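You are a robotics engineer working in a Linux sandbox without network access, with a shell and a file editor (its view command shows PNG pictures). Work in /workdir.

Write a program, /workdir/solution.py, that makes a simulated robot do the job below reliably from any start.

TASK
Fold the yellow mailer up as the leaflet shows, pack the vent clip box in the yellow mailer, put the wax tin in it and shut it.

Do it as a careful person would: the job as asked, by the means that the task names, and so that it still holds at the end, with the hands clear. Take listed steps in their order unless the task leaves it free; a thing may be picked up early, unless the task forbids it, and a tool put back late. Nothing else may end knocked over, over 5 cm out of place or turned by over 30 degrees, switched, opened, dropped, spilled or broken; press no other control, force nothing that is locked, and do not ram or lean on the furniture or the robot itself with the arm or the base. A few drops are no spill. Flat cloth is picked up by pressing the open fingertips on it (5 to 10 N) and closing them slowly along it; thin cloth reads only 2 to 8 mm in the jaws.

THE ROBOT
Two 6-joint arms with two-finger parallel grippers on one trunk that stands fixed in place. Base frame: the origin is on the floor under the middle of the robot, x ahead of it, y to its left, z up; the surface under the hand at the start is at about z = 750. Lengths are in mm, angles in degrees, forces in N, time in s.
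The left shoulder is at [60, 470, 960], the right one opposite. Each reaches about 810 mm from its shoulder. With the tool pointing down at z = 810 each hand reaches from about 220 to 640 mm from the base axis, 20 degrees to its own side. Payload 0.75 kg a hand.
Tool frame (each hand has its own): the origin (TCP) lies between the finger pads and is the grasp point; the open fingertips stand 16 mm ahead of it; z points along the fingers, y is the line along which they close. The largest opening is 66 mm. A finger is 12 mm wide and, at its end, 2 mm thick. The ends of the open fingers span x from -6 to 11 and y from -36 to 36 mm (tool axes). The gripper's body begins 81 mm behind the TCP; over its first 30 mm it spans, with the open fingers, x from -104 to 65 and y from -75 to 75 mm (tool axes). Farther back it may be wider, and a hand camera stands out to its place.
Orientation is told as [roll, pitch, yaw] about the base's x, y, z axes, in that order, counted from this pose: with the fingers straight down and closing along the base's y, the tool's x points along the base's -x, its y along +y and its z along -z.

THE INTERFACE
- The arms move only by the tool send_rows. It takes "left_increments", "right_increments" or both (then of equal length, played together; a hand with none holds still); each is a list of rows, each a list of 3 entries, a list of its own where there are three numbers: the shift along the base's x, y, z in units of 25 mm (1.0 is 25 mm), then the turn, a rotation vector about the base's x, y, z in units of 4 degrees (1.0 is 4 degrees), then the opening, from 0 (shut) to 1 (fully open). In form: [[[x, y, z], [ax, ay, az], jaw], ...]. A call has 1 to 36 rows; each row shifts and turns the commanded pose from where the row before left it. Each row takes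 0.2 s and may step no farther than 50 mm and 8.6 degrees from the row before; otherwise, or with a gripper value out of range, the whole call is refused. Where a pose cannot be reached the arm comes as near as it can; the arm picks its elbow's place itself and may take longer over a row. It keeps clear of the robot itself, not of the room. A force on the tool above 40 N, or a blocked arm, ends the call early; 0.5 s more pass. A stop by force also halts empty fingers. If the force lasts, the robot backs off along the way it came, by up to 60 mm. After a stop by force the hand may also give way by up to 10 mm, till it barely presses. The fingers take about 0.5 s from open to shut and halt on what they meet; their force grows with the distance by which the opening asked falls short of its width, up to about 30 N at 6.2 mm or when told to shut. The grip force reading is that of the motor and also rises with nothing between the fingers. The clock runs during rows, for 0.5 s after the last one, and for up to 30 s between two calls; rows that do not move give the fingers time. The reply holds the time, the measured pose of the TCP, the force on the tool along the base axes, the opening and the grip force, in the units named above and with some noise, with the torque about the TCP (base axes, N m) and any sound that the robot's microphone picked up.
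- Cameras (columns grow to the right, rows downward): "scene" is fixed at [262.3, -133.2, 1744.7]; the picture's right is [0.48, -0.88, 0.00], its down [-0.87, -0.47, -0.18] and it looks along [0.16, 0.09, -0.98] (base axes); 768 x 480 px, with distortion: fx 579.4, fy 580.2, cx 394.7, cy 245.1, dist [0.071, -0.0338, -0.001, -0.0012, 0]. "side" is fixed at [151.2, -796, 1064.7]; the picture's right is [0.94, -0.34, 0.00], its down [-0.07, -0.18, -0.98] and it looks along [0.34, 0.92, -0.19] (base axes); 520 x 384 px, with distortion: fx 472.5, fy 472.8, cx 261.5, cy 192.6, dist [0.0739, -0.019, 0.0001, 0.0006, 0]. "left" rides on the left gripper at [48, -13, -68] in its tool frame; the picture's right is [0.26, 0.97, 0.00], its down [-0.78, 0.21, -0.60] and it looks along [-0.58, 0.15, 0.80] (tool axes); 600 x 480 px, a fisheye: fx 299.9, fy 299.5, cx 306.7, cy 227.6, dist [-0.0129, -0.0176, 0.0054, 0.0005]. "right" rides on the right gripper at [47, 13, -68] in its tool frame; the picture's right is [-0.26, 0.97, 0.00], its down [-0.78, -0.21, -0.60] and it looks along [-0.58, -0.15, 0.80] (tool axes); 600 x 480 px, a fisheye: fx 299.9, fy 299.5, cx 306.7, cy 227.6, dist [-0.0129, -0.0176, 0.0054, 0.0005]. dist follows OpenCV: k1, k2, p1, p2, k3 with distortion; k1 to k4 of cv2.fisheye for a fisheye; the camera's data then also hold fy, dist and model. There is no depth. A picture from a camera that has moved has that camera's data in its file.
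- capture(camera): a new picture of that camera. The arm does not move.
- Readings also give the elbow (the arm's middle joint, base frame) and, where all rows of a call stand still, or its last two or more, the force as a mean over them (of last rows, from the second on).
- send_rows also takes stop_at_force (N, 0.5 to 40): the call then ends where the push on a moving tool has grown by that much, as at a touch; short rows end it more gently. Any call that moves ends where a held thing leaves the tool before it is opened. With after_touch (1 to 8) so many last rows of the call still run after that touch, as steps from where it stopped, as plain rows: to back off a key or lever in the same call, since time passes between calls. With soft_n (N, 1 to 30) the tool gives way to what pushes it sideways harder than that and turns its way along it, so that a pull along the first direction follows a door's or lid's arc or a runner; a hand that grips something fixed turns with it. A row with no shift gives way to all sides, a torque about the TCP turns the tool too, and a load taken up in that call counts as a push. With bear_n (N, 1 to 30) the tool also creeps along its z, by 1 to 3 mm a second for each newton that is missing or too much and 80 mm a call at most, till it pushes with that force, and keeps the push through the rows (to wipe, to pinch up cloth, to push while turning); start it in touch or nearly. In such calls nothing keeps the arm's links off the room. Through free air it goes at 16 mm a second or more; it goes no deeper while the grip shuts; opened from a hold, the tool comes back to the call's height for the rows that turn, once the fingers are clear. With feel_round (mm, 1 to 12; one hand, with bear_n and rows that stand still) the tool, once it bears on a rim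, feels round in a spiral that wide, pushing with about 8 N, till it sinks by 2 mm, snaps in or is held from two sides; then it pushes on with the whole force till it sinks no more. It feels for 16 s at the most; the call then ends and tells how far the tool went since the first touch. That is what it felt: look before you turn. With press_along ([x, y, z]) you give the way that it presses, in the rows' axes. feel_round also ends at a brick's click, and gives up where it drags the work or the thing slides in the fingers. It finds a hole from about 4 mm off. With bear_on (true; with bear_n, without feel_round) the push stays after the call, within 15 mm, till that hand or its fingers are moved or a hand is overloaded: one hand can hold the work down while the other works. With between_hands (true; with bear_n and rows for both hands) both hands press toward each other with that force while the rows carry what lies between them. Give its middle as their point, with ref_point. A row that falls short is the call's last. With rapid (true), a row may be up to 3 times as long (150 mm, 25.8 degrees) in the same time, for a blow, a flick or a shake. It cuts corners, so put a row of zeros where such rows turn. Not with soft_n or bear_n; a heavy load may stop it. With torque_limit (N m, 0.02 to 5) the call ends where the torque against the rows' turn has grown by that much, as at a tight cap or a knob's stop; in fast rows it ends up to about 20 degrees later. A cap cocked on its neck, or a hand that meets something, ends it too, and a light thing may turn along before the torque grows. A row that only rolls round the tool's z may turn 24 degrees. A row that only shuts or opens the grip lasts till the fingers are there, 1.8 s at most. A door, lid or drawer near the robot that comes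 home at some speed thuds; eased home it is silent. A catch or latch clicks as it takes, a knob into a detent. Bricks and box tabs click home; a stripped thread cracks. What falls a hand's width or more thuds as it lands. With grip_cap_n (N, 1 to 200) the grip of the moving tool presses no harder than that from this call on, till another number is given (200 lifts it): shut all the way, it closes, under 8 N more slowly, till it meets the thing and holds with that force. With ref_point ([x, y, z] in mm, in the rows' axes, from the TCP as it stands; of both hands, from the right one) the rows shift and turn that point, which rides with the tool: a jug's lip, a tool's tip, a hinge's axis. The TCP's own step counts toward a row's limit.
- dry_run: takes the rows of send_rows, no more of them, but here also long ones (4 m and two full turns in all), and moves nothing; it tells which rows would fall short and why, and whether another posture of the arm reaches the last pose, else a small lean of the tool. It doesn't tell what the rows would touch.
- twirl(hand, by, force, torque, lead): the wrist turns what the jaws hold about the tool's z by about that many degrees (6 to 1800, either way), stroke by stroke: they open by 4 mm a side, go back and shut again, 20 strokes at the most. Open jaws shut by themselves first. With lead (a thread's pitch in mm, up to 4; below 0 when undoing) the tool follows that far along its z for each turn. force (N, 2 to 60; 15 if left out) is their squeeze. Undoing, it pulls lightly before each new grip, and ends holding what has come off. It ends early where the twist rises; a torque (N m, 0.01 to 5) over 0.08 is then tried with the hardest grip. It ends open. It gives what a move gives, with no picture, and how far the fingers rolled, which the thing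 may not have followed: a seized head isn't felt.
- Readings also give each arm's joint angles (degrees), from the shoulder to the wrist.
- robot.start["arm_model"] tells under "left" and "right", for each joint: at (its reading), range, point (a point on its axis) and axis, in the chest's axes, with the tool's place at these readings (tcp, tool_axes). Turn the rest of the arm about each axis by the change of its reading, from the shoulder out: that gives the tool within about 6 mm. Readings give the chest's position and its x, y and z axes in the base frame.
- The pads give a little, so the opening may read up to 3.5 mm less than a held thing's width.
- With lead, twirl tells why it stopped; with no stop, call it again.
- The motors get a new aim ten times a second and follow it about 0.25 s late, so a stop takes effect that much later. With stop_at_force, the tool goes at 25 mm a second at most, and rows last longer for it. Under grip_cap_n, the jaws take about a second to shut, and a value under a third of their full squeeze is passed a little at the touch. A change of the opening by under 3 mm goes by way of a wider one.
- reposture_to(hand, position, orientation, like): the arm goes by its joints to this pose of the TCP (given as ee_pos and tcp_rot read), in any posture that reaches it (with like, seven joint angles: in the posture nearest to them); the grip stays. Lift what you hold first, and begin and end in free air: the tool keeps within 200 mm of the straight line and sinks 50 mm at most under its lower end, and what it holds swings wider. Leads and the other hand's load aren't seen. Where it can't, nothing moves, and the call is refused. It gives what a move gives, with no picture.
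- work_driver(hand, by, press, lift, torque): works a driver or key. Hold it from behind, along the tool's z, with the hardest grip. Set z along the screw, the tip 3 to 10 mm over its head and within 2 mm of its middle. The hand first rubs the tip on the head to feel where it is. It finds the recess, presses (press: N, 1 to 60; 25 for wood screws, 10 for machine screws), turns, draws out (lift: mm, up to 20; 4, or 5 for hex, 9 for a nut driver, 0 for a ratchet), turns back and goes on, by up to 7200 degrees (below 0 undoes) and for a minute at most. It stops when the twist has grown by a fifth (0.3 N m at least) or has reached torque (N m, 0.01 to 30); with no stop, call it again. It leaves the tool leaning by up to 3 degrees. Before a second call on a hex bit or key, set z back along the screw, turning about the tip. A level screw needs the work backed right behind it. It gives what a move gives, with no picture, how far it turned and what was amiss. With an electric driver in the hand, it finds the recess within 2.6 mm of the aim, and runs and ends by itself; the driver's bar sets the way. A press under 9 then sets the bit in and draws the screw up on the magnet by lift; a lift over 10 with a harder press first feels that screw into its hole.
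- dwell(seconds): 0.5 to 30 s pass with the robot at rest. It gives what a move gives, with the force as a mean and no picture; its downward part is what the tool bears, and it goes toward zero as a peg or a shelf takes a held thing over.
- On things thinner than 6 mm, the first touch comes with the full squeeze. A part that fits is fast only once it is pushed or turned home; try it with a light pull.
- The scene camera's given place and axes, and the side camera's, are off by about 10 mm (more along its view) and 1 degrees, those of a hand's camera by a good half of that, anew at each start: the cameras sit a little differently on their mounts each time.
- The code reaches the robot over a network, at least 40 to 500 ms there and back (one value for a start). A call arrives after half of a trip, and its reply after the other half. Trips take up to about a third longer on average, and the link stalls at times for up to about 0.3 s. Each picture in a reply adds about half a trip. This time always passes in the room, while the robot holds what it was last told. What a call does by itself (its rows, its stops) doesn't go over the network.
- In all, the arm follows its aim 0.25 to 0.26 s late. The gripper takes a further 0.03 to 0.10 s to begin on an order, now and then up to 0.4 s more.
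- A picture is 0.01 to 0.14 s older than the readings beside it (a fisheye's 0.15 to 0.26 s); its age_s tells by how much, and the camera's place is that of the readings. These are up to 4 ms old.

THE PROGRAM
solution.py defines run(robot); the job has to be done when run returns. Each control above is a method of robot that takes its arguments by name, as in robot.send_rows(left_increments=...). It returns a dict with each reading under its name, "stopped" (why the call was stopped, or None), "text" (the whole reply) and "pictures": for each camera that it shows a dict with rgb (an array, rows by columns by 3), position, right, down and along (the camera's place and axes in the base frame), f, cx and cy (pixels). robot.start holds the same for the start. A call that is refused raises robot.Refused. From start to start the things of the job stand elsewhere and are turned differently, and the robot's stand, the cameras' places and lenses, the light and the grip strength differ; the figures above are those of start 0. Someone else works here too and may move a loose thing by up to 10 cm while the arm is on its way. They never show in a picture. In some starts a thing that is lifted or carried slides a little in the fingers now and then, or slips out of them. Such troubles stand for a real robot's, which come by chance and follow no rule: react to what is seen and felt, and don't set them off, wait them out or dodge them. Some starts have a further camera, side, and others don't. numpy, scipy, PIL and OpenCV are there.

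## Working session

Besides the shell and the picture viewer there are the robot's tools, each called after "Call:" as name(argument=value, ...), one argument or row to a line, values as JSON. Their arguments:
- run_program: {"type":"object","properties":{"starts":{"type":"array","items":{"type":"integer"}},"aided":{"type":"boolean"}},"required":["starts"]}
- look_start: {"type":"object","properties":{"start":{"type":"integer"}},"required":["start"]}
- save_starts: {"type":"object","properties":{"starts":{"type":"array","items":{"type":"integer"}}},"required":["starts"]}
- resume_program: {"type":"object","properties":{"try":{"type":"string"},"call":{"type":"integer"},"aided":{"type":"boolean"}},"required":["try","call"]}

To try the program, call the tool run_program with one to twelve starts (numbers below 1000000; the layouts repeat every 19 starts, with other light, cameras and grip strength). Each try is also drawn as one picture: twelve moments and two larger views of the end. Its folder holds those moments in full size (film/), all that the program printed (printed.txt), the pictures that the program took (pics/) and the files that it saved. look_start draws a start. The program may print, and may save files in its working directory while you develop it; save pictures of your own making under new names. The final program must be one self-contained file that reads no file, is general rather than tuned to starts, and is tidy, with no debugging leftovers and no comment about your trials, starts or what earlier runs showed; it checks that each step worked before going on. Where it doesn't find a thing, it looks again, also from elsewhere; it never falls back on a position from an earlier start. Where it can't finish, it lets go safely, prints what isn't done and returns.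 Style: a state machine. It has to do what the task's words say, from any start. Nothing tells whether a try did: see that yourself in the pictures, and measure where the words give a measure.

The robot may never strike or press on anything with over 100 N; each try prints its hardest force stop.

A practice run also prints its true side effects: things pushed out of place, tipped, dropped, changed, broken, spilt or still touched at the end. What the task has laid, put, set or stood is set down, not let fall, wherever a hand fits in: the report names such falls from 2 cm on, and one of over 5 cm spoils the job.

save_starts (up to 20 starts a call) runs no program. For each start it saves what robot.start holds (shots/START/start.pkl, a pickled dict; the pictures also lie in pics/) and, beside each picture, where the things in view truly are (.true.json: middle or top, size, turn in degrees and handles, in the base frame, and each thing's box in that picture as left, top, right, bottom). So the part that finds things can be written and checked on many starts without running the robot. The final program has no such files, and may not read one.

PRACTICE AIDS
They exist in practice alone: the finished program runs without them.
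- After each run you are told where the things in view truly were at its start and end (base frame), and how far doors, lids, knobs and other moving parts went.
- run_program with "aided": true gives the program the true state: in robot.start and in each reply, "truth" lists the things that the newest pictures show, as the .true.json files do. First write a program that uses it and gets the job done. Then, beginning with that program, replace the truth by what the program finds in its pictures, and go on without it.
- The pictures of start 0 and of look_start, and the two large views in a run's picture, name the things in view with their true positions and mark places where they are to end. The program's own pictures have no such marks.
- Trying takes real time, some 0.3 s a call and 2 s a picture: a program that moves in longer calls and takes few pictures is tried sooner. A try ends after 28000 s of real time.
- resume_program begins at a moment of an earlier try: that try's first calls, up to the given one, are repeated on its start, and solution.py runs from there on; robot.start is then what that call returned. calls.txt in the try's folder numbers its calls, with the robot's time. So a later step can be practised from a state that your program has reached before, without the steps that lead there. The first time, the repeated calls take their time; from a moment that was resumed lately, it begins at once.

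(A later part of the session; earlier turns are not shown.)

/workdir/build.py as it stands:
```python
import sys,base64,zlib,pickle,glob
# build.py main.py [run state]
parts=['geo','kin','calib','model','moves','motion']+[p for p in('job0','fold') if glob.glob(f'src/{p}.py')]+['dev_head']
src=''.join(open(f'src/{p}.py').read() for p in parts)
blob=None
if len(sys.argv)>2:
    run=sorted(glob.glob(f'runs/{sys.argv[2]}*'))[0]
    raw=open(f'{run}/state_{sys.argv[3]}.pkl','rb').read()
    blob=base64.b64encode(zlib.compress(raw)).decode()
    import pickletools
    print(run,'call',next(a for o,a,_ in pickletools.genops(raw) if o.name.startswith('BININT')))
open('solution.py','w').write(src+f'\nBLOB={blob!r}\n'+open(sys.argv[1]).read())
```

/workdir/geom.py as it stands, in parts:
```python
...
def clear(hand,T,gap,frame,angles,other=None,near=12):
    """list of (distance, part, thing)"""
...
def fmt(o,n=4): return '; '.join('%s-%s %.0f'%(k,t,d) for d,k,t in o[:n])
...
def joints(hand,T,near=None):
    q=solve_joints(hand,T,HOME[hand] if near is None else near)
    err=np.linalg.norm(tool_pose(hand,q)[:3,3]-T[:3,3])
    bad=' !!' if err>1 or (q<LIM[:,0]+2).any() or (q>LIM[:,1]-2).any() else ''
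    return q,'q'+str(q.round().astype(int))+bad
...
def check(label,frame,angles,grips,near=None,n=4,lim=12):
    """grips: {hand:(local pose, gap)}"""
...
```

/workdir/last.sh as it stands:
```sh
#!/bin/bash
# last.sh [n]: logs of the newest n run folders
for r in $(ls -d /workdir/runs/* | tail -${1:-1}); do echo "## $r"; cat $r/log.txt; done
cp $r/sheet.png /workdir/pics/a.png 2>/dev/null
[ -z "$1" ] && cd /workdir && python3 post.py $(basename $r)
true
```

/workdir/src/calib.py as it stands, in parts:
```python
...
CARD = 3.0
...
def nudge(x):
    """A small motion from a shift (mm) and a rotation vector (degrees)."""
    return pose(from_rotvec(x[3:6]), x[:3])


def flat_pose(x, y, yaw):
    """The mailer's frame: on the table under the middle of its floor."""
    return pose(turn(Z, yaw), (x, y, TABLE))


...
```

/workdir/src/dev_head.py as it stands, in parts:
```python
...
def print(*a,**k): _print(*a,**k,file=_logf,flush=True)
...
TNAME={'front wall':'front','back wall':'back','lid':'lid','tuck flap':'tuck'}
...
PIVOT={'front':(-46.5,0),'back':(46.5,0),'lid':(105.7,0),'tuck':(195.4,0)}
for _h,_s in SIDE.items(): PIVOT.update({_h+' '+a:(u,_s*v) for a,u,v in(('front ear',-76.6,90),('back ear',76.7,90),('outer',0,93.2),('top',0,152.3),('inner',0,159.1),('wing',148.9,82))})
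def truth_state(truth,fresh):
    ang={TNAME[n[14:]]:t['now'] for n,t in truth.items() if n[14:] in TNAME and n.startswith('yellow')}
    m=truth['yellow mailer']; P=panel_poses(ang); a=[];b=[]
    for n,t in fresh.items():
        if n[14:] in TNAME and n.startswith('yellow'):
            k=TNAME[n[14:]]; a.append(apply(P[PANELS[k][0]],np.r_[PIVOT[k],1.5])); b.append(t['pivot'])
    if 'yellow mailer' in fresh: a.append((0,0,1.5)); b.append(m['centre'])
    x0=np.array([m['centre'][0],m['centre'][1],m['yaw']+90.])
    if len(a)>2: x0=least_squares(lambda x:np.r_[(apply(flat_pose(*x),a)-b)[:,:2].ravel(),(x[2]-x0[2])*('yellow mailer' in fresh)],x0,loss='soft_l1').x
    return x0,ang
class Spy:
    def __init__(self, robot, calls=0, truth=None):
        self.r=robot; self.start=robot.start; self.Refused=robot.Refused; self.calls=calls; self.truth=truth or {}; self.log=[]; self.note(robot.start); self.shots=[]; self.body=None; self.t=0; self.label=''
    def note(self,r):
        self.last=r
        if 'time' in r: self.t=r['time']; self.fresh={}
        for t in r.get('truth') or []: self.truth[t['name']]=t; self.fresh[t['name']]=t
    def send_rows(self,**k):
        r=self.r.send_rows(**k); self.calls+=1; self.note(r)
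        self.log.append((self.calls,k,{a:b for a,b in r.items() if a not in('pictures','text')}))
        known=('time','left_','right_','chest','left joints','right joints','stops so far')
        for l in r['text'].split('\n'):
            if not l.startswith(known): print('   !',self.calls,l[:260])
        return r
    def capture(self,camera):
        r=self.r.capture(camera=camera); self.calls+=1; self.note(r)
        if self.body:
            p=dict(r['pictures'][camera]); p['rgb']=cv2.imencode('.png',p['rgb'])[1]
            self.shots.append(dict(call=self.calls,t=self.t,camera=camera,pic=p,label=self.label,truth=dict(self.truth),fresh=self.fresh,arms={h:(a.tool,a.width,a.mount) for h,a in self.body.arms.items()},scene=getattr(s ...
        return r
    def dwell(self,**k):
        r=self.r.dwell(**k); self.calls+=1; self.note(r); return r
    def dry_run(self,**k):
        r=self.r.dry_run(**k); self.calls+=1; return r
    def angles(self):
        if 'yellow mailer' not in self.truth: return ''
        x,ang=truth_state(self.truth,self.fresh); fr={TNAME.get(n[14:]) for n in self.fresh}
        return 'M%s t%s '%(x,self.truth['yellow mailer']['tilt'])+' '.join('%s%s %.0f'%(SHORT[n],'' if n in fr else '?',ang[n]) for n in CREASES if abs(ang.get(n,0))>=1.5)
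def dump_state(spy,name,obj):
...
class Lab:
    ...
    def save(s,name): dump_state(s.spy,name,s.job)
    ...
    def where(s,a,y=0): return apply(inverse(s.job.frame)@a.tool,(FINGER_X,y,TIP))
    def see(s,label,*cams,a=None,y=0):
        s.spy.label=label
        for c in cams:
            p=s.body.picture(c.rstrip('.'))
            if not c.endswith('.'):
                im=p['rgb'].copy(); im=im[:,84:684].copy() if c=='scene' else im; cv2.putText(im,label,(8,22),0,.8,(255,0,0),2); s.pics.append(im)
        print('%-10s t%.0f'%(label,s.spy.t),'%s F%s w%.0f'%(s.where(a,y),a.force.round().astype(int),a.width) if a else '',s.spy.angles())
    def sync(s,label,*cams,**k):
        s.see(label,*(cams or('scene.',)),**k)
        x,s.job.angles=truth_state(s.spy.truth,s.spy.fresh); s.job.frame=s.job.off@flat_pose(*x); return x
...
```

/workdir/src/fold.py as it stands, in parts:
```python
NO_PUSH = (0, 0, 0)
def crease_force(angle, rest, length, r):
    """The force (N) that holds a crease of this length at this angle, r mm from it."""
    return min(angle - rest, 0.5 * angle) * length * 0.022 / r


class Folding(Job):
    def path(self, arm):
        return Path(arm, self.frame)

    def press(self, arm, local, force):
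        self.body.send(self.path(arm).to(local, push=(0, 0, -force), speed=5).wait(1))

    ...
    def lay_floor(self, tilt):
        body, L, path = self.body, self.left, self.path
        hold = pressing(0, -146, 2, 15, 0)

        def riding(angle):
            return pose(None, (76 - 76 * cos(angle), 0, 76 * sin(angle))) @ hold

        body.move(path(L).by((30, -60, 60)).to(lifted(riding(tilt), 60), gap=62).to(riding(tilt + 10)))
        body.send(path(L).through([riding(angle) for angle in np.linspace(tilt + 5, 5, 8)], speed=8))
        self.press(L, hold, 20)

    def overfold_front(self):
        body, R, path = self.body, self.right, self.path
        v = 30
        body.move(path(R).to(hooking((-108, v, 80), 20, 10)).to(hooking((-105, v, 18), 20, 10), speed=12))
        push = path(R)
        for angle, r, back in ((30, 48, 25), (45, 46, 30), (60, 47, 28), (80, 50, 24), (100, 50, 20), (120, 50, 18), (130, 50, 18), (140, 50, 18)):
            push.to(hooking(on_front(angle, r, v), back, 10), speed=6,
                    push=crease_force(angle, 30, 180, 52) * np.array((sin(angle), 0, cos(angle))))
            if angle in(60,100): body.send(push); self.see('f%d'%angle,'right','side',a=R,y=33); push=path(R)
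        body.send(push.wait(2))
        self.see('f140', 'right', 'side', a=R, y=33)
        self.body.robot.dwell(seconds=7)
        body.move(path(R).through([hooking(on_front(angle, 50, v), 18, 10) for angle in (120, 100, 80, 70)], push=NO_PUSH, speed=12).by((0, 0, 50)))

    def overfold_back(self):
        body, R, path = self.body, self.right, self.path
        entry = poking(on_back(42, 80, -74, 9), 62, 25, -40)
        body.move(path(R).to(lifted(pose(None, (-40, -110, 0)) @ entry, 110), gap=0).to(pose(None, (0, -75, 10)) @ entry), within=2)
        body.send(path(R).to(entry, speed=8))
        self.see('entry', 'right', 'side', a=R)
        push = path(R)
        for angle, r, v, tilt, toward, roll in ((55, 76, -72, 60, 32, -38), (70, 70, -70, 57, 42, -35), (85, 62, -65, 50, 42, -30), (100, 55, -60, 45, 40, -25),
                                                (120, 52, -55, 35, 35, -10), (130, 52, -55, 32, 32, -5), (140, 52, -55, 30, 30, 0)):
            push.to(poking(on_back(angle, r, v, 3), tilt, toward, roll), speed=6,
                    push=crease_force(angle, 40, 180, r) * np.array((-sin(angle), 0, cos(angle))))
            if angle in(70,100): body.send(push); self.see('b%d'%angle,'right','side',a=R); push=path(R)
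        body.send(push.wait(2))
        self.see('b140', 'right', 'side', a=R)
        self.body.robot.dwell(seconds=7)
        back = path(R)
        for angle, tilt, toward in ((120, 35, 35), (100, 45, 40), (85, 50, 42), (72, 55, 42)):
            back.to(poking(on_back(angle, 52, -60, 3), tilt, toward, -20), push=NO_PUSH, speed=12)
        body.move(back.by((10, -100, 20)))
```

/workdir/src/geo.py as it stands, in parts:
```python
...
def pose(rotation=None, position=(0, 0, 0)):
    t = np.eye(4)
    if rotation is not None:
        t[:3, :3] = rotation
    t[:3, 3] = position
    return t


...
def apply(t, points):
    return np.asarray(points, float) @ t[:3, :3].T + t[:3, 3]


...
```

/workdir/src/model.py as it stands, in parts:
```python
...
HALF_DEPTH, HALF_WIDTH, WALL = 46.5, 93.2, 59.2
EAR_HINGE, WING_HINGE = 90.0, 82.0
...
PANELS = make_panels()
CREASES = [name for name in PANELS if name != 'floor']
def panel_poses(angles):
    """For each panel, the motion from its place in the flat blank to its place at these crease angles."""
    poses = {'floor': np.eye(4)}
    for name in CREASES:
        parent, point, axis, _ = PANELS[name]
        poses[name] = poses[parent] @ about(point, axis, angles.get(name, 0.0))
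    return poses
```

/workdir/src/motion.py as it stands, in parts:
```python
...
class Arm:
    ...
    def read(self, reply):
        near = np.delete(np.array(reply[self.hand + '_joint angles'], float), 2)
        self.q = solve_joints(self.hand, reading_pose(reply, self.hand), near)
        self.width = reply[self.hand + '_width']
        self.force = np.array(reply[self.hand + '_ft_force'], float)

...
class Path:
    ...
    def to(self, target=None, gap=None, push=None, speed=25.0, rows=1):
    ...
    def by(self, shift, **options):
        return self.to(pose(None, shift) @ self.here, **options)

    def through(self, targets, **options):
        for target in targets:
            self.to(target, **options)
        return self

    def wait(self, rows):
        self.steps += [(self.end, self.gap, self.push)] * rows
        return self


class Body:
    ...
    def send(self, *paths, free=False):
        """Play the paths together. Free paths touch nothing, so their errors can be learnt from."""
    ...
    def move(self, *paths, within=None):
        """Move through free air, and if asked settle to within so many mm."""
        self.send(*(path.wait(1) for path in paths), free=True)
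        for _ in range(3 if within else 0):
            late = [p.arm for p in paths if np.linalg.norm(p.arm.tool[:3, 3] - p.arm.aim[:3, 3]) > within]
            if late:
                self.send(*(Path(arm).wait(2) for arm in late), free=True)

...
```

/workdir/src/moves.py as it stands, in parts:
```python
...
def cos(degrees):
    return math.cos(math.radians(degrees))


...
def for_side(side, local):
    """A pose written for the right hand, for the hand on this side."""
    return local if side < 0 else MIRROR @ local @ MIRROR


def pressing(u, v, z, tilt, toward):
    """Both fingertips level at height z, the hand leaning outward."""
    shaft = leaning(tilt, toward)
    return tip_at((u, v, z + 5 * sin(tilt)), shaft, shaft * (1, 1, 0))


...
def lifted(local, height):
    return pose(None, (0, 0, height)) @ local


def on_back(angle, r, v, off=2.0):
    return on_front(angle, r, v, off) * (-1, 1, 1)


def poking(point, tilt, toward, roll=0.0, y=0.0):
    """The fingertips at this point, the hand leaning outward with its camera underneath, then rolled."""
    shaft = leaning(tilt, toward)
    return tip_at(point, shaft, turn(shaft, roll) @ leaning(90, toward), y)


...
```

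View /workdir/pics/a.png

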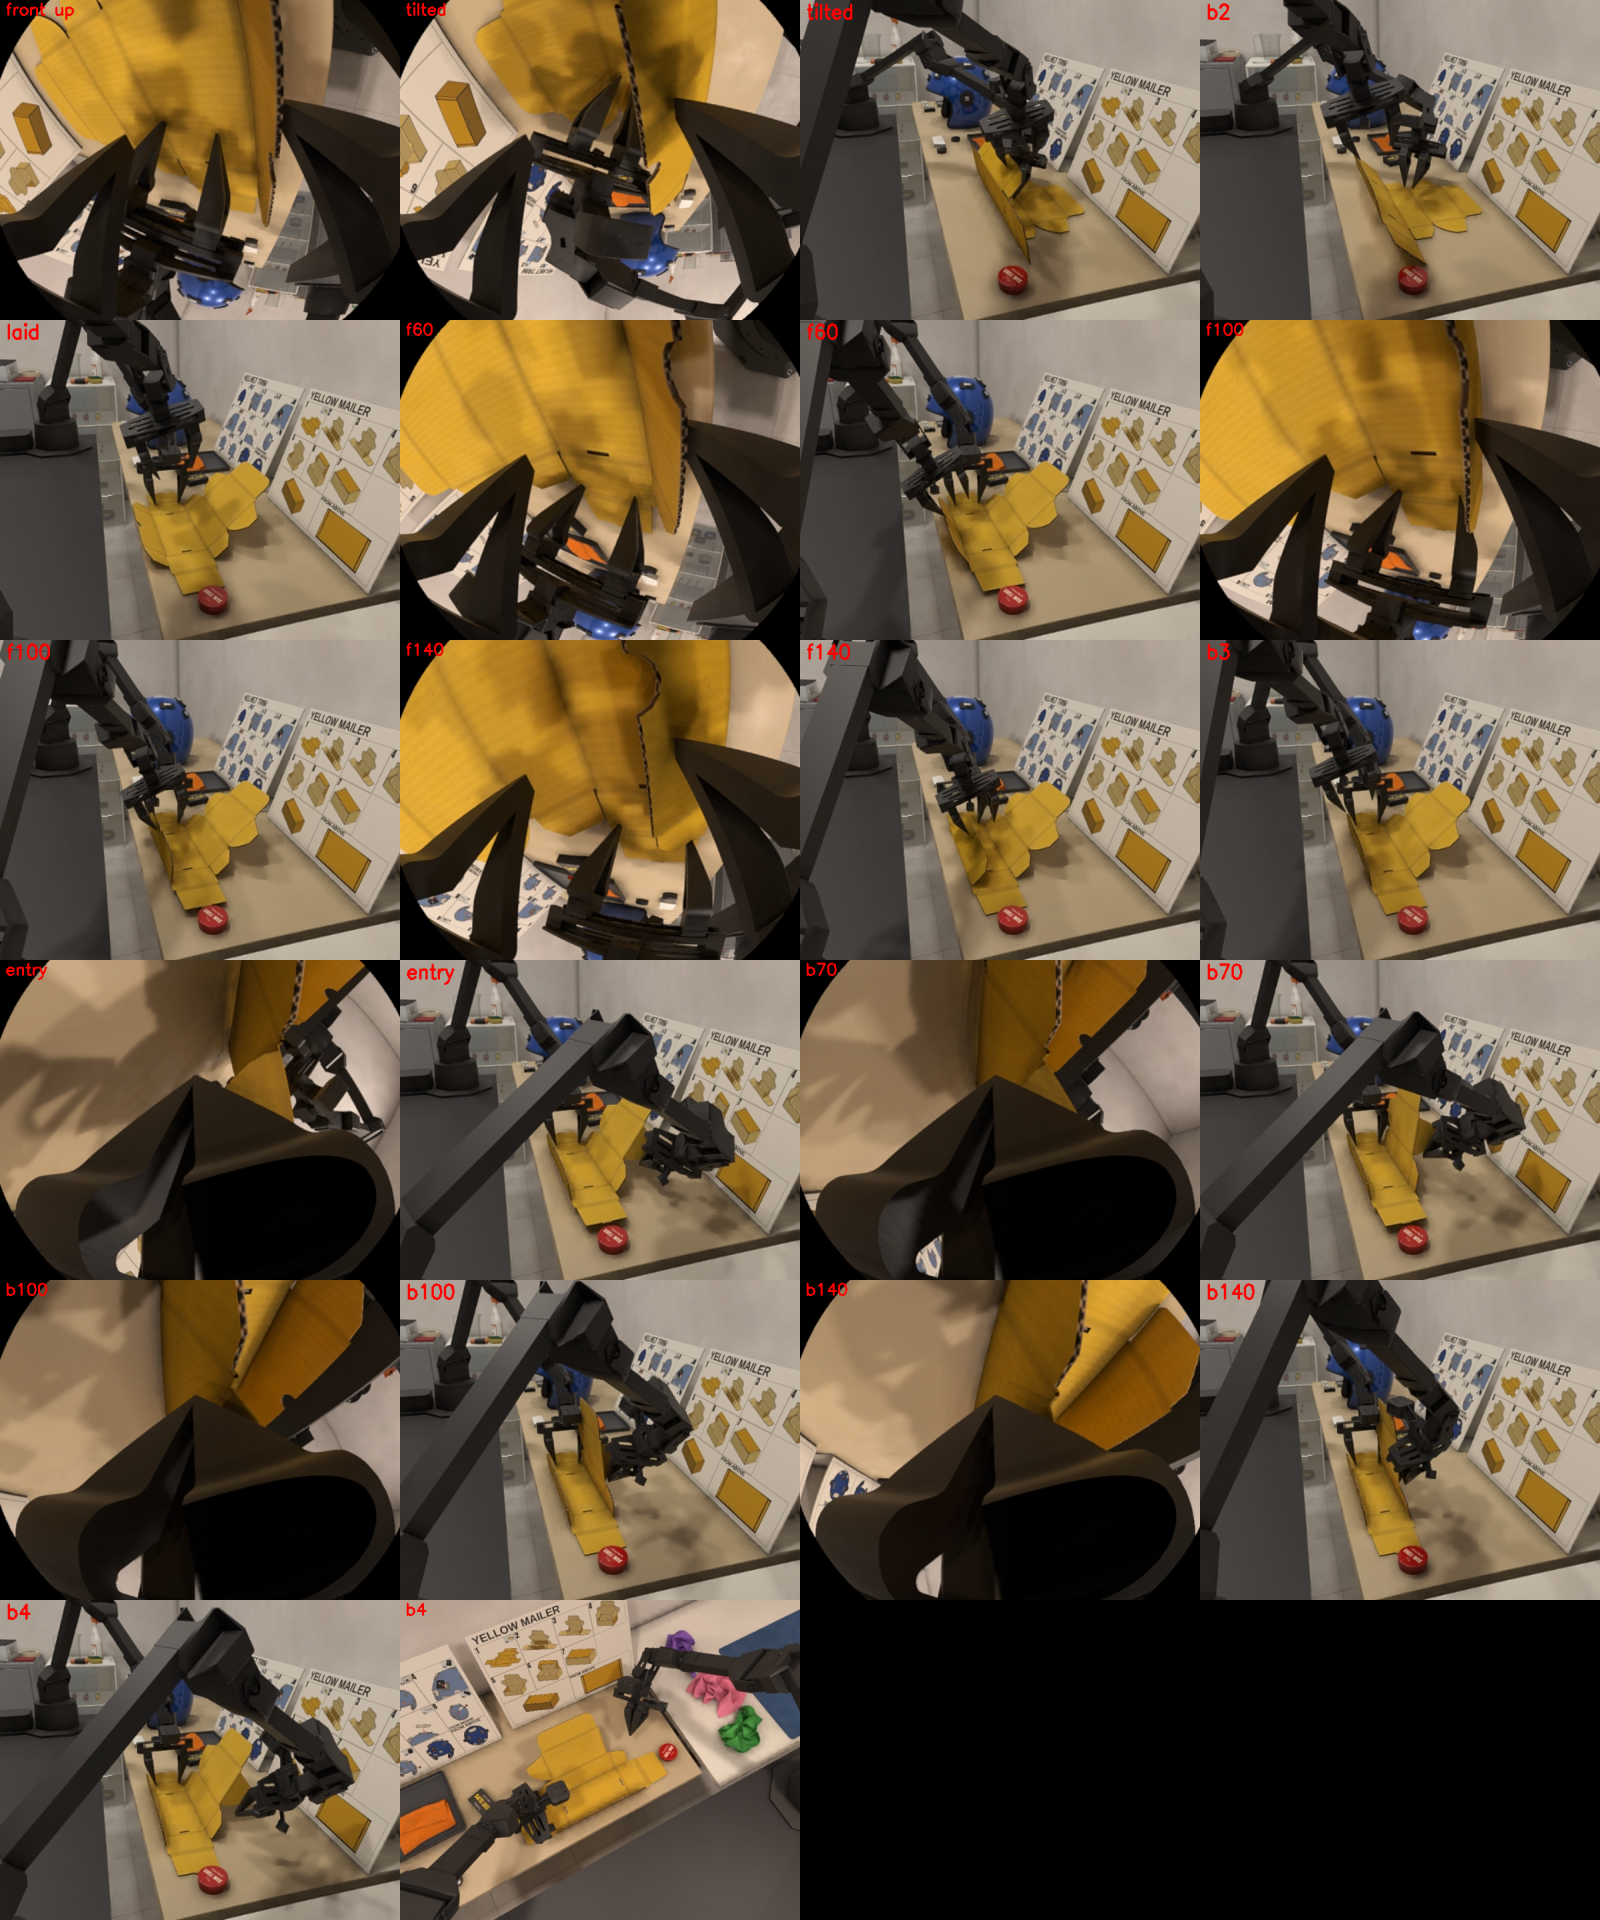

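```bash
cd /workdir; cat > d5.py <<'E'
exec(open('geom.py').read())
F=flat_pose(345,0,0); ims=[]; N={}
H=for_side(1,pressing(0,-160,2,36,0))
for th,r,v,off,tilt,tow,roll in((40,152,-140,28,70,5,-40),(40,152,-58,28,70,5,-40),(40,152,-58,8,70,5,-40),(55,145,-58,4,68,20,-38),(70,110,-58,3,62,36,-35),(88,70,-58,3,52,42,-30),(105,54,-55,3,42,40,-22),(120,52,-55,3,35,35,-10),(140,52,-55,3,30,30,0)):
    ims.append(check('B4 %d'%th,F,{'front':84,'back':th},{'right':(poking(on_back(th,r,v,off),tilt,tow,roll),0)},N,n=4))
    o=[x for x in clear('left',F@H,62,F,{'front':84,'back':th},None,15) if x[1] not in('f+','f-') or 'ear' in x[2] or 'wing' in x[2]]
    if o: print('     L',fmt(o))
print(joints('left',F@H,np.array([43,30,110,21,31,-64.]))[1])
E
python3 d5.py
```

```text
B4 40     r q[ 15  52  78  80  70 -87] | 
B4 40     r q[ 23  57  68  83  64 -80] | f+-tuck[222 -77] 4; f+-right wing[185 -94] 6; f+-lid[195 -82] 9; cube-right wing[ 172 -132] 12
B4 40     r q[ 24  53  73  84  63 -81] | f+-tuck[199 -75] -5; f+-lid[195 -74] -3; f--tuck[220 -77] 1; f+-right wing[189 -82] 4
B4 55     r q[ 25  52  66  72  76 -77] | f+-tuck[196 -77] -5; f+-lid[195 -76] -5; f--tuck[195 -53] 2; f--lid[195 -52] 2
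B4 70     r q[ 28  54  61  61  85 -81] | f+-lid[195 -82] -3; f+-right wing[ 180 -107] -2; f+-tuck[195 -77] -1; f--lid[160 -54] 1
B4 88     r q[ 33  51  67  52  79 -88] | f+-lid[122 -54] 0; f--lid[118 -56] 1; f+-right wing[123 -82] 3; f+-back[106 -61] 5
B4 105    r q[ 37  46  75  46  69 -92] | f+-back[ 98 -58] 0; f+-lid[106 -51] 1; f--back[104 -50] 1; f--lid[106 -50] 1
B4 120    r q[ 40  42  82  41  60 -98] | f+-back[ 98 -56] 0; f--back[ 94 -60] 0; f+-lid[106 -51] 1; f--lid[106 -50] 2
B4 140    r q[  43   39   88   38   52 -100] | f+-back[ 96 -60] 0; f--back[ 96 -58] 0; f+-lid[106 -51] 2; f--lid[106 -50] 2
q[  33   29  123   78   30 -127]
```

```bash
cd /workdir; python3 - <<'E'
s=open('src/fold.py').read()
s=s.replace("hold = pressing(0, -146, 2, 15, 0)","hold = pressing(0, -162, 2, 36, 0)")
s=s.replace("""            if angle in(60,100): body.send(push); self.see('f%d'%angle,'right','side',a=R,y=33); push=path(R)
""","")
s=s.replace("self.see('f140', 'right', 'side', a=R, y=33)","self.see('f140', 'right.', a=R, y=33)")
a=s.index("        entry = poking"); b=s.index("            push.to(poking(on_back(angle, r, v, 3)")
s=s[:a]+'''        entry = poking(on_back(self.angles['back'], 148, -58, 28), 70, 5, -40)
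        outside = pose(None, (0, -85, 0)) @ entry
        body.move(path(R).to(pose(None, (-90, -20, 70)) @ outside, gap=0).to(outside).to(entry, speed=15))
        self.see('entry', 'right', a=R)
        push = path(R)
        for angle, r, v, tilt, toward, roll in ((45, 146, -58, 70, 8, -40), (55, 140, -58, 68, 20, -38), (70, 110, -58, 62, 36, -35), (88, 70, -58, 52, 42, -30), (105, 54, -55, 42, 40, -22),
                                                (120, 52, -55, 35, 35, -10), (130, 52, -55, 32, 32, -5), (140, 52, -55, 30, 30, 0)):
'''+s[b:]
s=s.replace("if angle in(70,100)","if angle in(70,105)")
open('src/fold.py','w').write(s)
E
cat > exp15.py <<'E'
def main(lab,body,L,R):
    job=lab.job
    job.lay_floor(42); lab.sync('laid','scene.'); lab.save('laid')
    job.overfold_front(); lab.sync('b3','scene.'); lab.save('b3')
    job.overfold_back(); lab.sync('b4','side','scene'); lab.save('b4')
E
python3 build.py exp15.py 024 b2
```

```text
runs/024_start14 call 69
```

Call:
resume_program(
  try="024_start14",
  call=69,
  aided=true,
)

```text
start 14: the program ran to its end; ended at 205 s after 25 calls; force stops 0; side effects: mailer left inner is still touched; picture: runs/025_start14/film.png
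truly, at the start (base frame, mm): yellow mailer middle [370.0, 50.0, 751.0], turned -90.0 degrees; vent clip box middle [470.0, 282.0, 758.0], turned 16.0 degrees; yellow mailer inside top [374.0, 50.0, 753.0], turned -90.0 degrees; wax tin middle [354.0, -222.0, 758.0], turned -72.0 degrees; yellow mailer left inner wall middle [370.0, 238.0, 751.0], turned to -0.0 degrees (shut 90.0, open 0.0); yellow mailer left wall top middle [370.0, 206.0, 751.0], turned to -0.0 degrees (shut 90.0, open 0.0); yellow mailer left outer wall middle [370.0, 173.0, 751.0], turned to -0.0 degrees (shut 90.0, open 0.0); yellow mailer left front ear middle [296.0, 160.0, 751.0], turned to -0.0 degrees (shut 90.0, open 0.0); yellow mailer left back ear middle [445.0, 160.0, 751.0], turned to 0.0 degrees (shut 90.0, open 0.0); yellow mailer right front ear middle [296.0, -60.0, 751.0], turned to -0.0 degrees (shut 90.0, open 0.0); yellow mailer right outer wall middle [370.0, -73.0, 751.0], turned to -0.0 degrees (shut 90.0, open 0.0); yellow mailer right wall top middle [370.0, -106.0, 751.0], turned to -0.0 degrees (shut 90.0, open 0.0); pivot cap middle [315.0, 415.0, 756.0], turned -90.0 degrees; yellow mailer right inner wall middle [370.0, -138.0, 751.0], turned to -0.0 degrees (shut 90.0, open 0.0); yellow mailer front wall middle [294.0, 50.0, 751.0], turned to 0.0 degrees (shut 90.0, open 0.0); yellow mailer left lid wing middle [520.0, 153.0, 751.0], turned to 0.0 degrees (shut 90.0, open 0.0)
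truly, at the end (base frame, mm): yellow mailer middle [347.0, 6.0, 752.0], turned -90.0 degrees; vent clip box middle [470.0, 282.0, 758.0], turned 16.0 degrees; yellow mailer inside top [351.0, 6.0, 753.0], turned -90.0 degrees; wax tin middle [352.0, -244.0, 758.0], turned -63.0 degrees; yellow mailer left wall top middle [347.0, 162.0, 751.0], turned to -1.3 degrees (shut 90.0, open 0.0); yellow mailer left inner wall middle [348.0, 194.0, 751.0], turned to 1.4 degrees (shut 90.0, open 0.0); yellow mailer left outer wall middle [347.0, 129.0, 752.0], turned to -0.0 degrees (shut 90.0, open 0.0); yellow mailer right lid wing middle [412.0, -98.0, 853.0], turned to 1.3 degrees (shut 90.0, open 0.0); yellow mailer left front ear middle [297.0, 116.0, 779.0], turned to -0.7 degrees (shut 90.0, open 0.0); yellow mailer left back ear middle [400.0, 116.0, 779.0], turned to -1.3 degrees (shut 90.0, open 0.0); yellow mailer right back ear middle [399.0, -104.0, 779.0], turned to -1.3 degrees (shut 90.0, open 0.0); yellow mailer right wall top middle [347.0, -150.0, 752.0], turned to -0.0 degrees (shut 90.0, open 0.0); yellow mailer right inner wall middle [347.0, -182.0, 752.0], turned to -0.1 degrees (shut 90.0, open 0.0); yellow mailer left lid wing middle [412.0, 109.0, 853.0], turned to 0.6 degrees (shut 90.0, open 0.0); yellow mailer right outer wall middle [347.0, -117.0, 752.0], turned to 0.1 degrees (shut 90.0, open 0.0); yellow mailer right front ear middle [297.0, -104.0, 779.0], turned to -0.7 degrees (shut 90.0, open 0.0)
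truly, parts that move: yellow mailer left inner wall turns from 90 (shut) to 0 (open) degrees: -0 at the start, -0 to 1.6 on the way, 1.4 at the end; yellow mailer left wall top turns from 90 (shut) to 0 (open) degrees: -0 at the start, -1.3 to 0.2 on the way, -1.3 at the end; yellow mailer left outer wall turns from 90 (shut) to 0 (open) degrees: -0 at the start, -0.2 to 0.7 on the way, -0 at the end; yellow mailer left front ear turns from 90 (shut) to 0 (open) degrees: -0 at the start, -7.7 to 0.1 on the way, -0.7 at the end; yellow mailer left back ear turns from 90 (shut) to 0 (open) degrees: 0 at the start, -2.7 to 0.4 on the way, -1.3 at the end; yellow mailer right front ear turns from 90 (shut) to 0 (open) degrees: -0 at the start, -7.7 to -0 on the way, -0.7 at the end; yellow mailer right outer wall turns from 90 (shut) to 0 (open) degrees: -0 at the start, -0 to 0.1 on the way, 0.1 at the end; yellow mailer right wall top turns from 90 (shut) to 0 (open) degrees: -0 at the start, -0.1 to -0 on the way, -0 at the end
```

```bash
cd /workdir; ./last.sh
```

```text
## /workdir/runs/025_start14
laid       t148  M[345.8   6.6  -0.4] t0 F 34 B 39
== state laid call 73
f140       t158 [-13.8  29.3  31.8] F[-12 -15   8] w66 M[348.3   6.2   0.4] t0 F 139 B 39 LFE -5 LI 2 RFE -5
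b3         t170  M[348.7   6.2   0.5] t0 F 83 B 39 LI 2
== state b3 call 79
entry      t177 [181.3 -56.8  73.6] F[-11  -6   5] w0 M[348.7   6.    0.4] t0 F? 83 B 39 LI 2
b70        t182 [ 88.3 -60.9 103.4] F[-13  -7   3] w0 M[348.4   5.9   0.2] t0 F? 83 B 68 LID 4 RW 2
b105       t186 [ 35.9 -58.   53.7] F[14  8  0] w0 M[347.7   6.    0.1] t0 F? 83 B 103 LID 2 LI 2
b140       t190 [  9.1 -57.   38.7] F[8 5 3] w0 M[347.4   6.    0.1] t0 F? 83 B 136 LID 2 LBE -2 RBE -2
b4         t204  M[347.6   5.9  -0. ] t0 F? 83 B? 136 LID? 2
== state b4 call 94
  ~74 laid r: rail-stand 3@12/14  
  ~75 laid r: rail-stand 3@0/27  
  ~92 b140 r: rail-right wing -8@10/17; rail-tuck -7@10/17; f-b-right wing -4@10/17  
```

View /workdir/pics/a.png

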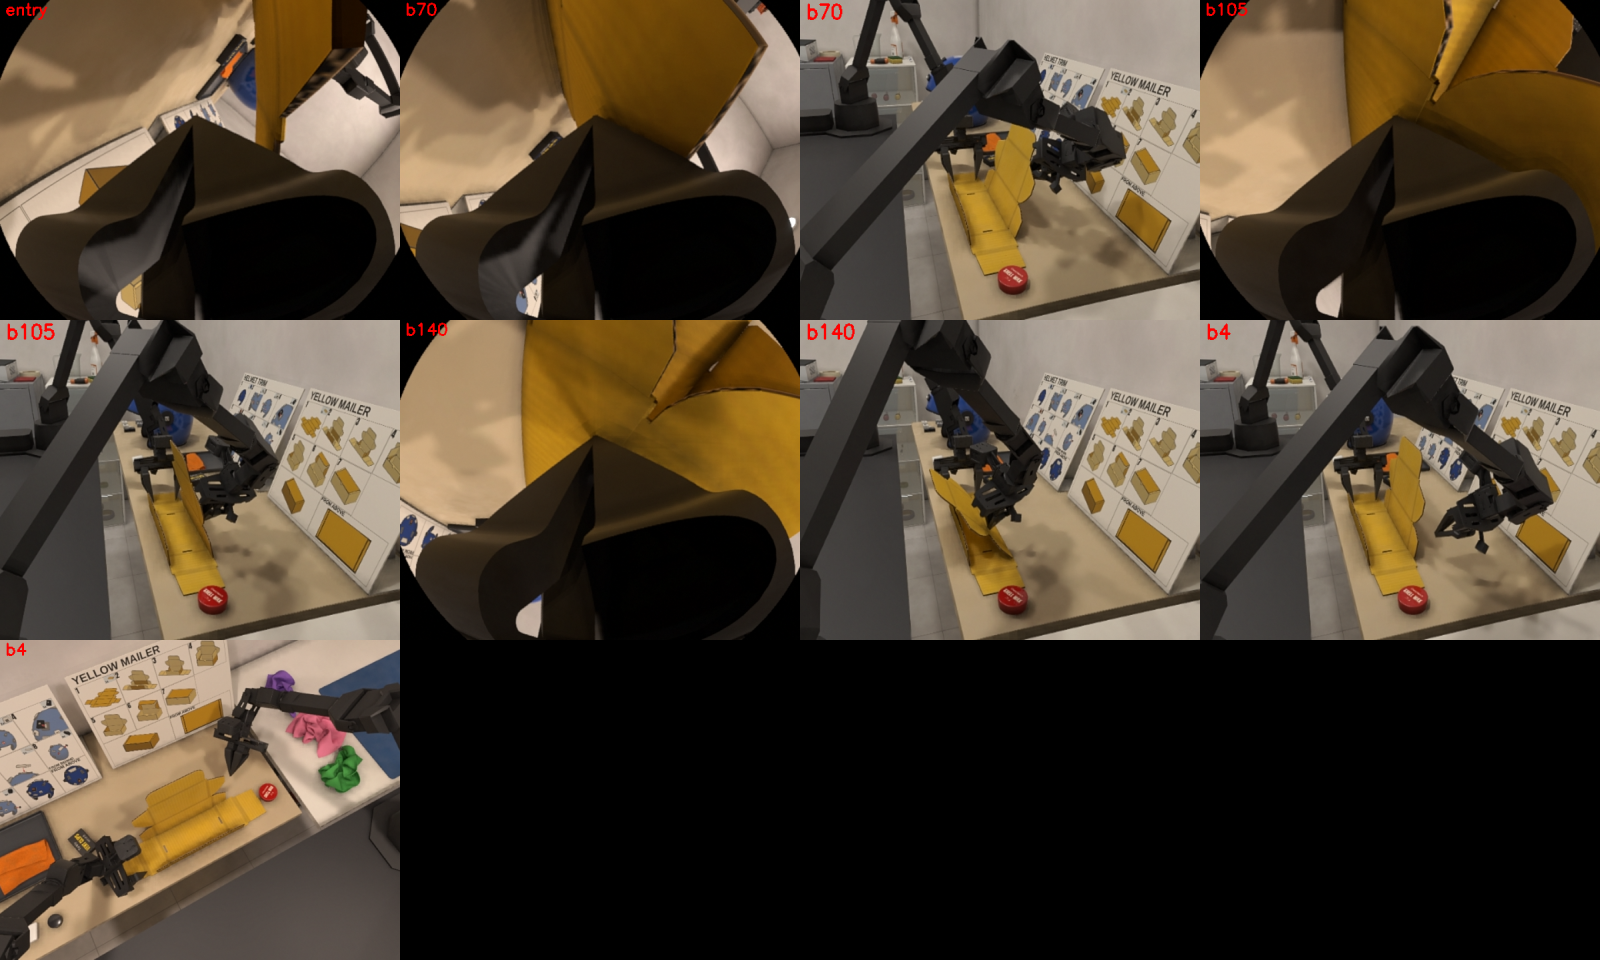

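```bash
cd /workdir; python3 - <<'E'
s=open('src/dev_head.py').read()
a=s.index("def truth_state"); b=s.index("class Spy")
s=s[:a]+'''def truth_state(truth,fresh,full=False):
    ang={TNAME[n[14:]]:t['now'] for n,t in truth.items() if n[14:] in TNAME and n.startswith('yellow')}
    m=truth['yellow mailer']; fr={TNAME[n[14:]]:t for n,t in fresh.items() if n[14:] in TNAME and n.startswith('yellow')}
    free=[k for k in CREASES if k not in fr]
    x0=np.r_[m['centre'][0],m['centre'][1],m['yaw']+90.,0,0,0,[ang.get(k,0) for k in free]]
    def un(x): return flat_pose(*x[:3])@nudge(np.r_[0,0,x[3],x[4],x[5],0]),{**ang,**dict(zip(free,x[6:]))}
    def res(x):
        F,A=un(x); P=panel_poses(A); o=[apply(F@P[PANELS[k][0]],np.r_[PIVOT[k],1.5])-t['pivot'] for k,t in fr.items()]
        if 'yellow mailer' in fresh: o+=[apply(F,(0,0,1.5))-m['centre'],[x[2]-x0[2]]]
        return np.concatenate(o+[(x-x0)*np.r_[.01,.01,.01,.1,.1,.1,np.full(len(free),.01)]])
    x=least_squares(res,x0,loss='soft_l1').x
    return (x[:6] if full else x[:3]),un(x)[1]
'''+s[b:]
s=s.replace("x,ang=truth_state(self.truth,self.fresh); fr=","x,ang=truth_state(self.truth,self.fresh,True); x=x if np.abs(x[3:]).max()>1.5 else x[:3]; fr=").replace("return 'M%s t%s '%(x,self.truth['yellow mailer']['tilt'])","return 'M%s '%x")
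s=s.replace("abs(ang.get(n,0))>=1.5","abs(ang.get(n,0))>=2.5")
open('src/dev_head.py','w').write(s)
E
cat >> src/moves.py <<'E'


def behind(panel, angles, u, v, off=2.0):
    """The point that lies off mm behind a panel's middle plane, at (u, v) of the flat blank."""
    return apply(panel_poses(angles)[panel], (u, v, CARD / 2 - off))


def inward(panel, angles):
    """The way in which a panel is pushed to fold it."""
    return panel_poses(angles)[panel][:3, 2]
E
cat >> src/fold.py <<'E'

    def hold_flap(self, arm):
        hold = pressing(0, -162, 2, 36, 0)
        self.body.move(self.path(arm).to(lifted(pose(None, (0, -30, 0)) @ hold, 60), gap=62).to(lifted(hold, 12)))
        self.press(arm, hold, 18)

    def fold_ear(self, arm, wall):
        body, path = self.body, self.path
        ear, way, rest = 'right %s ear' % wall, (-1 if wall == 'front' else 1), self.angles[wall]

        def at(angle, e=32, off=2.5, flex=0):
            angles = {wall: rest + flex, ear: angle}
            return poking(behind(ear, angles, way * (HALF_DEPTH + 27), -EAR_HINGE - e, off), 55, 0), inward(ear, angles)

        body.move(path(arm).to(at(0, 70, 18)[0], gap=0, speed=20).to(at(0, 30, 18)[0], speed=12))
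        push = path(arm)
        for angle in (0, 20, 40, 60, 80, 100, 115, 130, 142):
            force = crease_force(angle, 0, 53, 32)
            place, normal = at(angle, flex=7 * force * cos(angle))
            push.to(place, push=force * normal, speed=6)
        body.send(push.wait(2))
        self.see(wall + ' ear', arm.hand, a=arm)
        body.robot.dwell(seconds=7)
        body.move(path(arm).through([at(angle)[0] for angle in (120, 100, 80)], push=NO_PUSH, speed=10).by((0, -55, 8)))
E
cat > exp16.py <<'E'
def main(lab,body,L,R):
    job=lab.job; lab.sync('start','right')
    body.move(job.path(R).by((-30,-60,0)).to(poking((-60,-180,50),55,0)))
    job.fold_ear(R,'front'); lab.sync('rfe','right','side')
    job.fold_ear(R,'back'); lab.sync('rbe','right','side')
    job.hold_flap(R)
    body.move(job.path(L).by((0,-20,50),push=NO_PUSH,speed=10))
    job.fold_ear(L,'front'); lab.sync('lfe','left')
    job.fold_ear(L,'back'); lab.sync('lbe','left','scene'); lab.save('ears')
E
python3 build.py exp16.py 025 b4
```

```text
runs/025_start14 call 94
```

Call:
resume_program(
  try="025_start14",
  call=94,
  aided=true,
)

```text
start 14: the program ran to its end; ended at 300 s after 32 calls; force stops 0; side effects: mailer right inner is still touched; picture: runs/026_start14/film.png
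truly, at the start (base frame, mm): yellow mailer middle [370.0, 50.0, 751.0], turned -90.0 degrees; vent clip box middle [470.0, 282.0, 758.0], turned 16.0 degrees; yellow mailer inside top [374.0, 50.0, 753.0], turned -90.0 degrees; wax tin middle [354.0, -222.0, 758.0], turned -72.0 degrees; yellow mailer left inner wall middle [370.0, 238.0, 751.0], turned to -0.0 degrees (shut 90.0, open 0.0); yellow mailer left wall top middle [370.0, 206.0, 751.0], turned to -0.0 degrees (shut 90.0, open 0.0); yellow mailer left outer wall middle [370.0, 173.0, 751.0], turned to -0.0 degrees (shut 90.0, open 0.0); yellow mailer left front ear middle [296.0, 160.0, 751.0], turned to -0.0 degrees (shut 90.0, open 0.0); yellow mailer left back ear middle [445.0, 160.0, 751.0], turned to 0.0 degrees (shut 90.0, open 0.0); yellow mailer right front ear middle [296.0, -60.0, 751.0], turned to -0.0 degrees (shut 90.0, open 0.0); yellow mailer right outer wall middle [370.0, -73.0, 751.0], turned to -0.0 degrees (shut 90.0, open 0.0); yellow mailer right wall top middle [370.0, -106.0, 751.0], turned to -0.0 degrees (shut 90.0, open 0.0); pivot cap middle [315.0, 415.0, 756.0], turned -90.0 degrees; yellow mailer right inner wall middle [370.0, -138.0, 751.0], turned to -0.0 degrees (shut 90.0, open 0.0); yellow mailer front wall middle [294.0, 50.0, 751.0], turned to 0.0 degrees (shut 90.0, open 0.0); yellow mailer left lid wing middle [520.0, 153.0, 751.0], turned to 0.0 degrees (shut 90.0, open 0.0)
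truly, at the end (base frame, mm): yellow mailer middle [349.0, 7.0, 751.0], turned -91.0 degrees; vent clip box middle [470.0, 282.0, 758.0], turned 16.0 degrees; yellow mailer inside top [353.0, 7.0, 753.0], turned -91.0 degrees; wax tin middle [352.0, -244.0, 758.0], turned -63.0 degrees; yellow mailer right inner wall middle [347.0, -181.0, 751.0], turned to 1.3 degrees (shut 90.0, open 0.0); yellow mailer right wall top middle [348.0, -149.0, 751.0], turned to -1.2 degrees (shut 90.0, open 0.0); yellow mailer right outer wall middle [348.0, -116.0, 751.0], turned to -0.0 degrees (shut 90.0, open 0.0); yellow mailer left wall top middle [350.0, 163.0, 752.0], turned to 0.2 degrees (shut 90.0, open 0.0); yellow mailer left inner wall middle [351.0, 195.0, 752.0], turned to 0.5 degrees (shut 90.0, open 0.0); yellow mailer left outer wall middle [350.0, 130.0, 752.0], turned to 0.2 degrees (shut 90.0, open 0.0); yellow mailer left back ear middle [391.0, 95.0, 785.0], turned to 94.5 degrees (shut 90.0, open 0.0); yellow mailer right front ear middle [310.0, -83.0, 785.0], turned to 87.4 degrees (shut 90.0, open 0.0); yellow mailer right back ear middle [389.0, -84.0, 786.0], turned to 87.0 degrees (shut 90.0, open 0.0); yellow mailer left lid wing middle [443.0, 110.0, 844.0], turned to 1.4 degrees (shut 90.0, open 0.0); yellow mailer left front ear middle [312.0, 97.0, 785.0], turned to 92.5 degrees (shut 90.0, open 0.0); yellow mailer right lid wing middle [441.0, -97.0, 844.0], turned to 1.1 degrees (shut 90.0, open 0.0)
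truly, parts that move: yellow mailer left inner wall turns from 90 (shut) to 0 (open) degrees: -0 at the start, -0 to 1.6 on the way, 0.5 at the end; yellow mailer left wall top turns from 90 (shut) to 0 (open) degrees: -0 at the start, -1.4 to 0.2 on the way, 0.2 at the end; yellow mailer left outer wall turns from 90 (shut) to 0 (open) degrees: -0 at the start, -0.1 to 0.6 on the way, 0.2 at the end; yellow mailer left front ear turns from 90 (shut) to 0 (open) degrees: -0 at the start, -7.5 to 155.9 on the way, 92.5 at the end; yellow mailer left back ear turns from 90 (shut) to 0 (open) degrees: 0 at the start, -4.7 to 159.1 on the way, 94.5 at the end; yellow mailer right front ear turns from 90 (shut) to 0 (open) degrees: -0 at the start, -7.5 to 147.5 on the way, 87.4 at the end; yellow mailer right outer wall turns from 90 (shut) to 0 (open) degrees: -0 at the start, -0.2 to 0.2 on the way, -0 at the end; yellow mailer right wall top turns from 90 (shut) to 0 (open) degrees: -0 at the start, -1.2 to 0.4 on the way, -1.2 at the end
```

```bash
cd /workdir; ./last.sh
```

```text
## /workdir/runs/026_start14
start      t0  M[346.    5.8  -0.4] F? 82 B? -281
front ear  t216 [-39.2 -64.5  34. ] F[ 3  2 -2] w0 M[346.3   6.   -0.2] F 68 B 79 RFE 147
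rfe        t228  M[346.3   5.8  -0.3] F? 70 B? 79 RFE 88
back ear   t238 [ 41.5 -68.2  33.7] F[-7 -6  5] w0 M[346.5   6.   -0.2] F? 70 B 64 RFE 88 RBE 146
rbe        t250  M[346.7   6.   -0.2] F? 70 B? 64 RFE 88 RBE 87
front ear  t266 [-44.4  65.1  36.5] F[3 0 3] w0 M[347.4   6.8  -0.2] F 65 B 65 LFE 153 RFE 88 RBE 87
lfe        t278  M[347.3   7.1  -0.1] F? 68 B? 65 LFE 92 RFE 87 RBE 87
back ear   t287 [51.3 68.4 33.8] F[-7  9  6] w0 M[348.2   7.1  -0.3] F? 68 B 62 LFE 92 LBE 157 RFE 87 RBE 87
lbe        t299  M[349.    7.1  -0.5] F? 67 B? 64 LFE 92 LBE 94 RFE 87 RBE 87
== state ears call 126
  ~104 rfe r: f+-right back ear 3@8/10  
  ~108 back ear r: rail-right wing -3@0/10; f-b-right wing -1@0/10  
  ~114 rbe l: f+-left front ear -0@8/10  
  ~120 lfe l: f--left back ear 3@8/11  
  ~124 back ear l: rail-left wing 1@0/10  
```

View /workdir/pics/a.png

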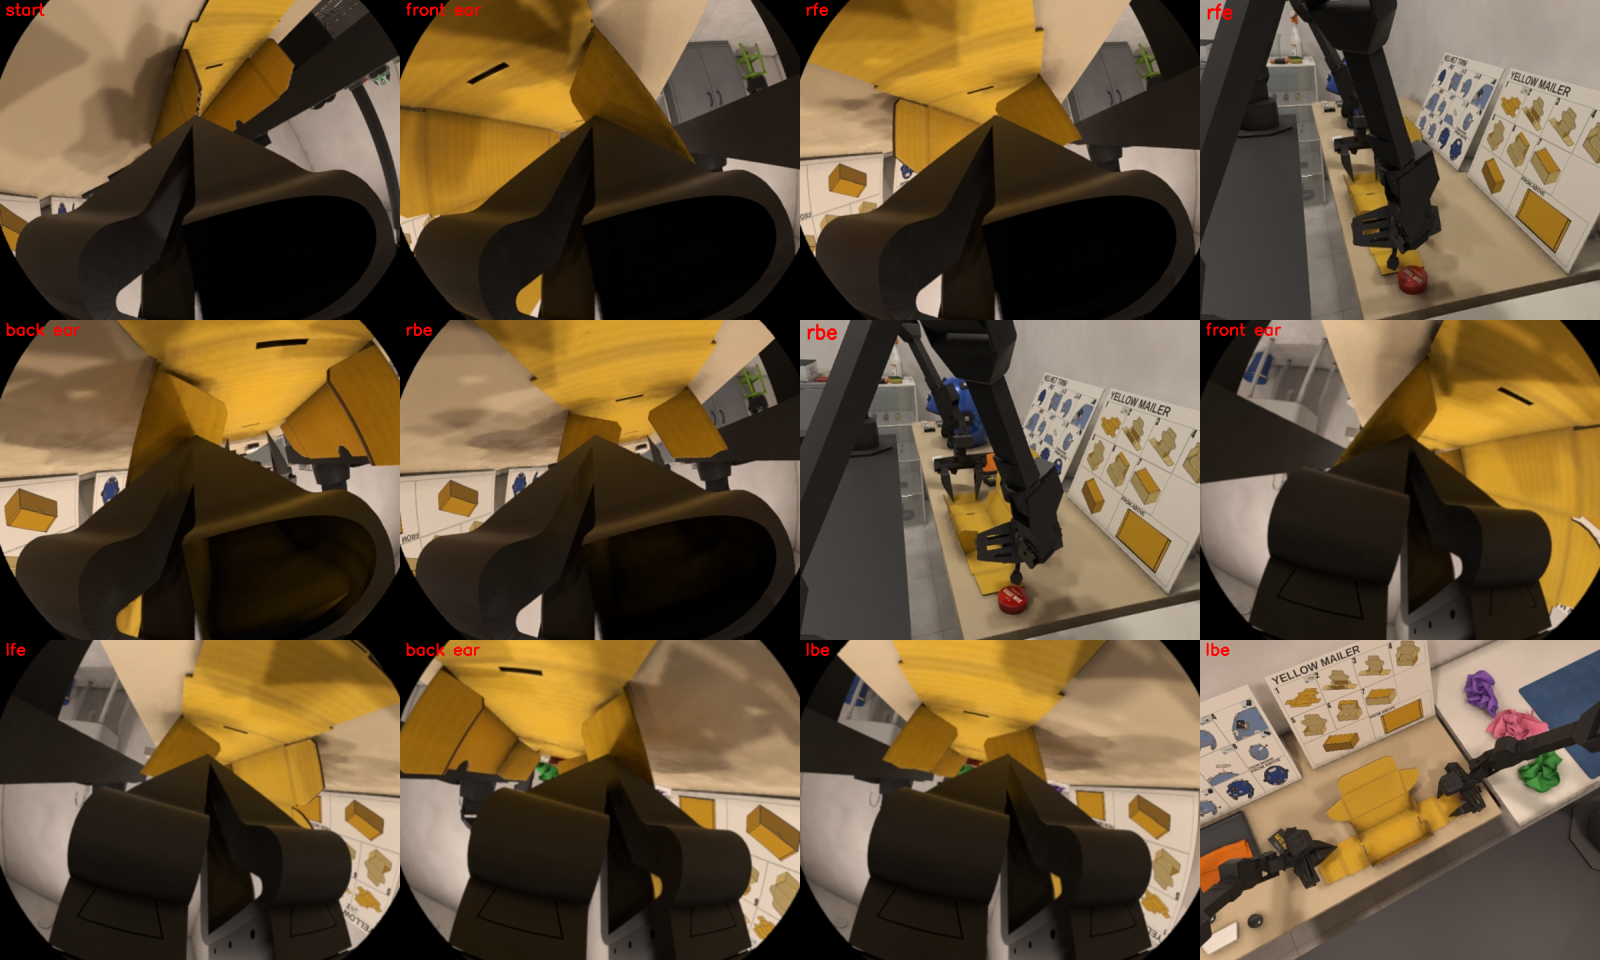

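```bash
cd /workdir; python3 - <<'E'
s=open('src/dev_head.py').read()
s=s.replace("x=least_squares(res,x0,loss='soft_l1').x\n","x=least_squares(res,x0,loss='soft_l1').x\n    if np.abs(x-x0).max()>120: x0[6:]=np.where([k in('front','back') for k in free],80,x0[6:]); x=least_squares(res,x0,loss='soft_l1').x\n")
open('src/dev_head.py','w').write(s)
s=open('src/fold.py').read()
s=s.replace("way * (HALF_DEPTH + 27), -EAR_HINGE - e, off), 55, 0)","way * (HALF_DEPTH + 18), -EAR_HINGE - e, off), 52, 0)")
s=s.replace("at(0, 70, 18)[0], gap=0, speed=20).to(at(0, 30, 18)[0]","lifted(at(0, 70, 22)[0], 10), gap=0, speed=20).to(at(0, 30, 22)[0]")
s=s.replace("""            place, normal = at(angle, flex=7 * force * cos(angle))
""","""            place, normal = at(angle, flex=8 * min(1, angle / 60))
""")
s=s.replace("[at(angle)[0] for angle in (120, 100, 80)]","[at(angle, flex=4)[0] for angle in (120, 100, 80)]")
open('src/fold.py','w').write(s)
E
python3 build.py exp16.py 025 b4
```

```text
runs/025_start14 call 94
```

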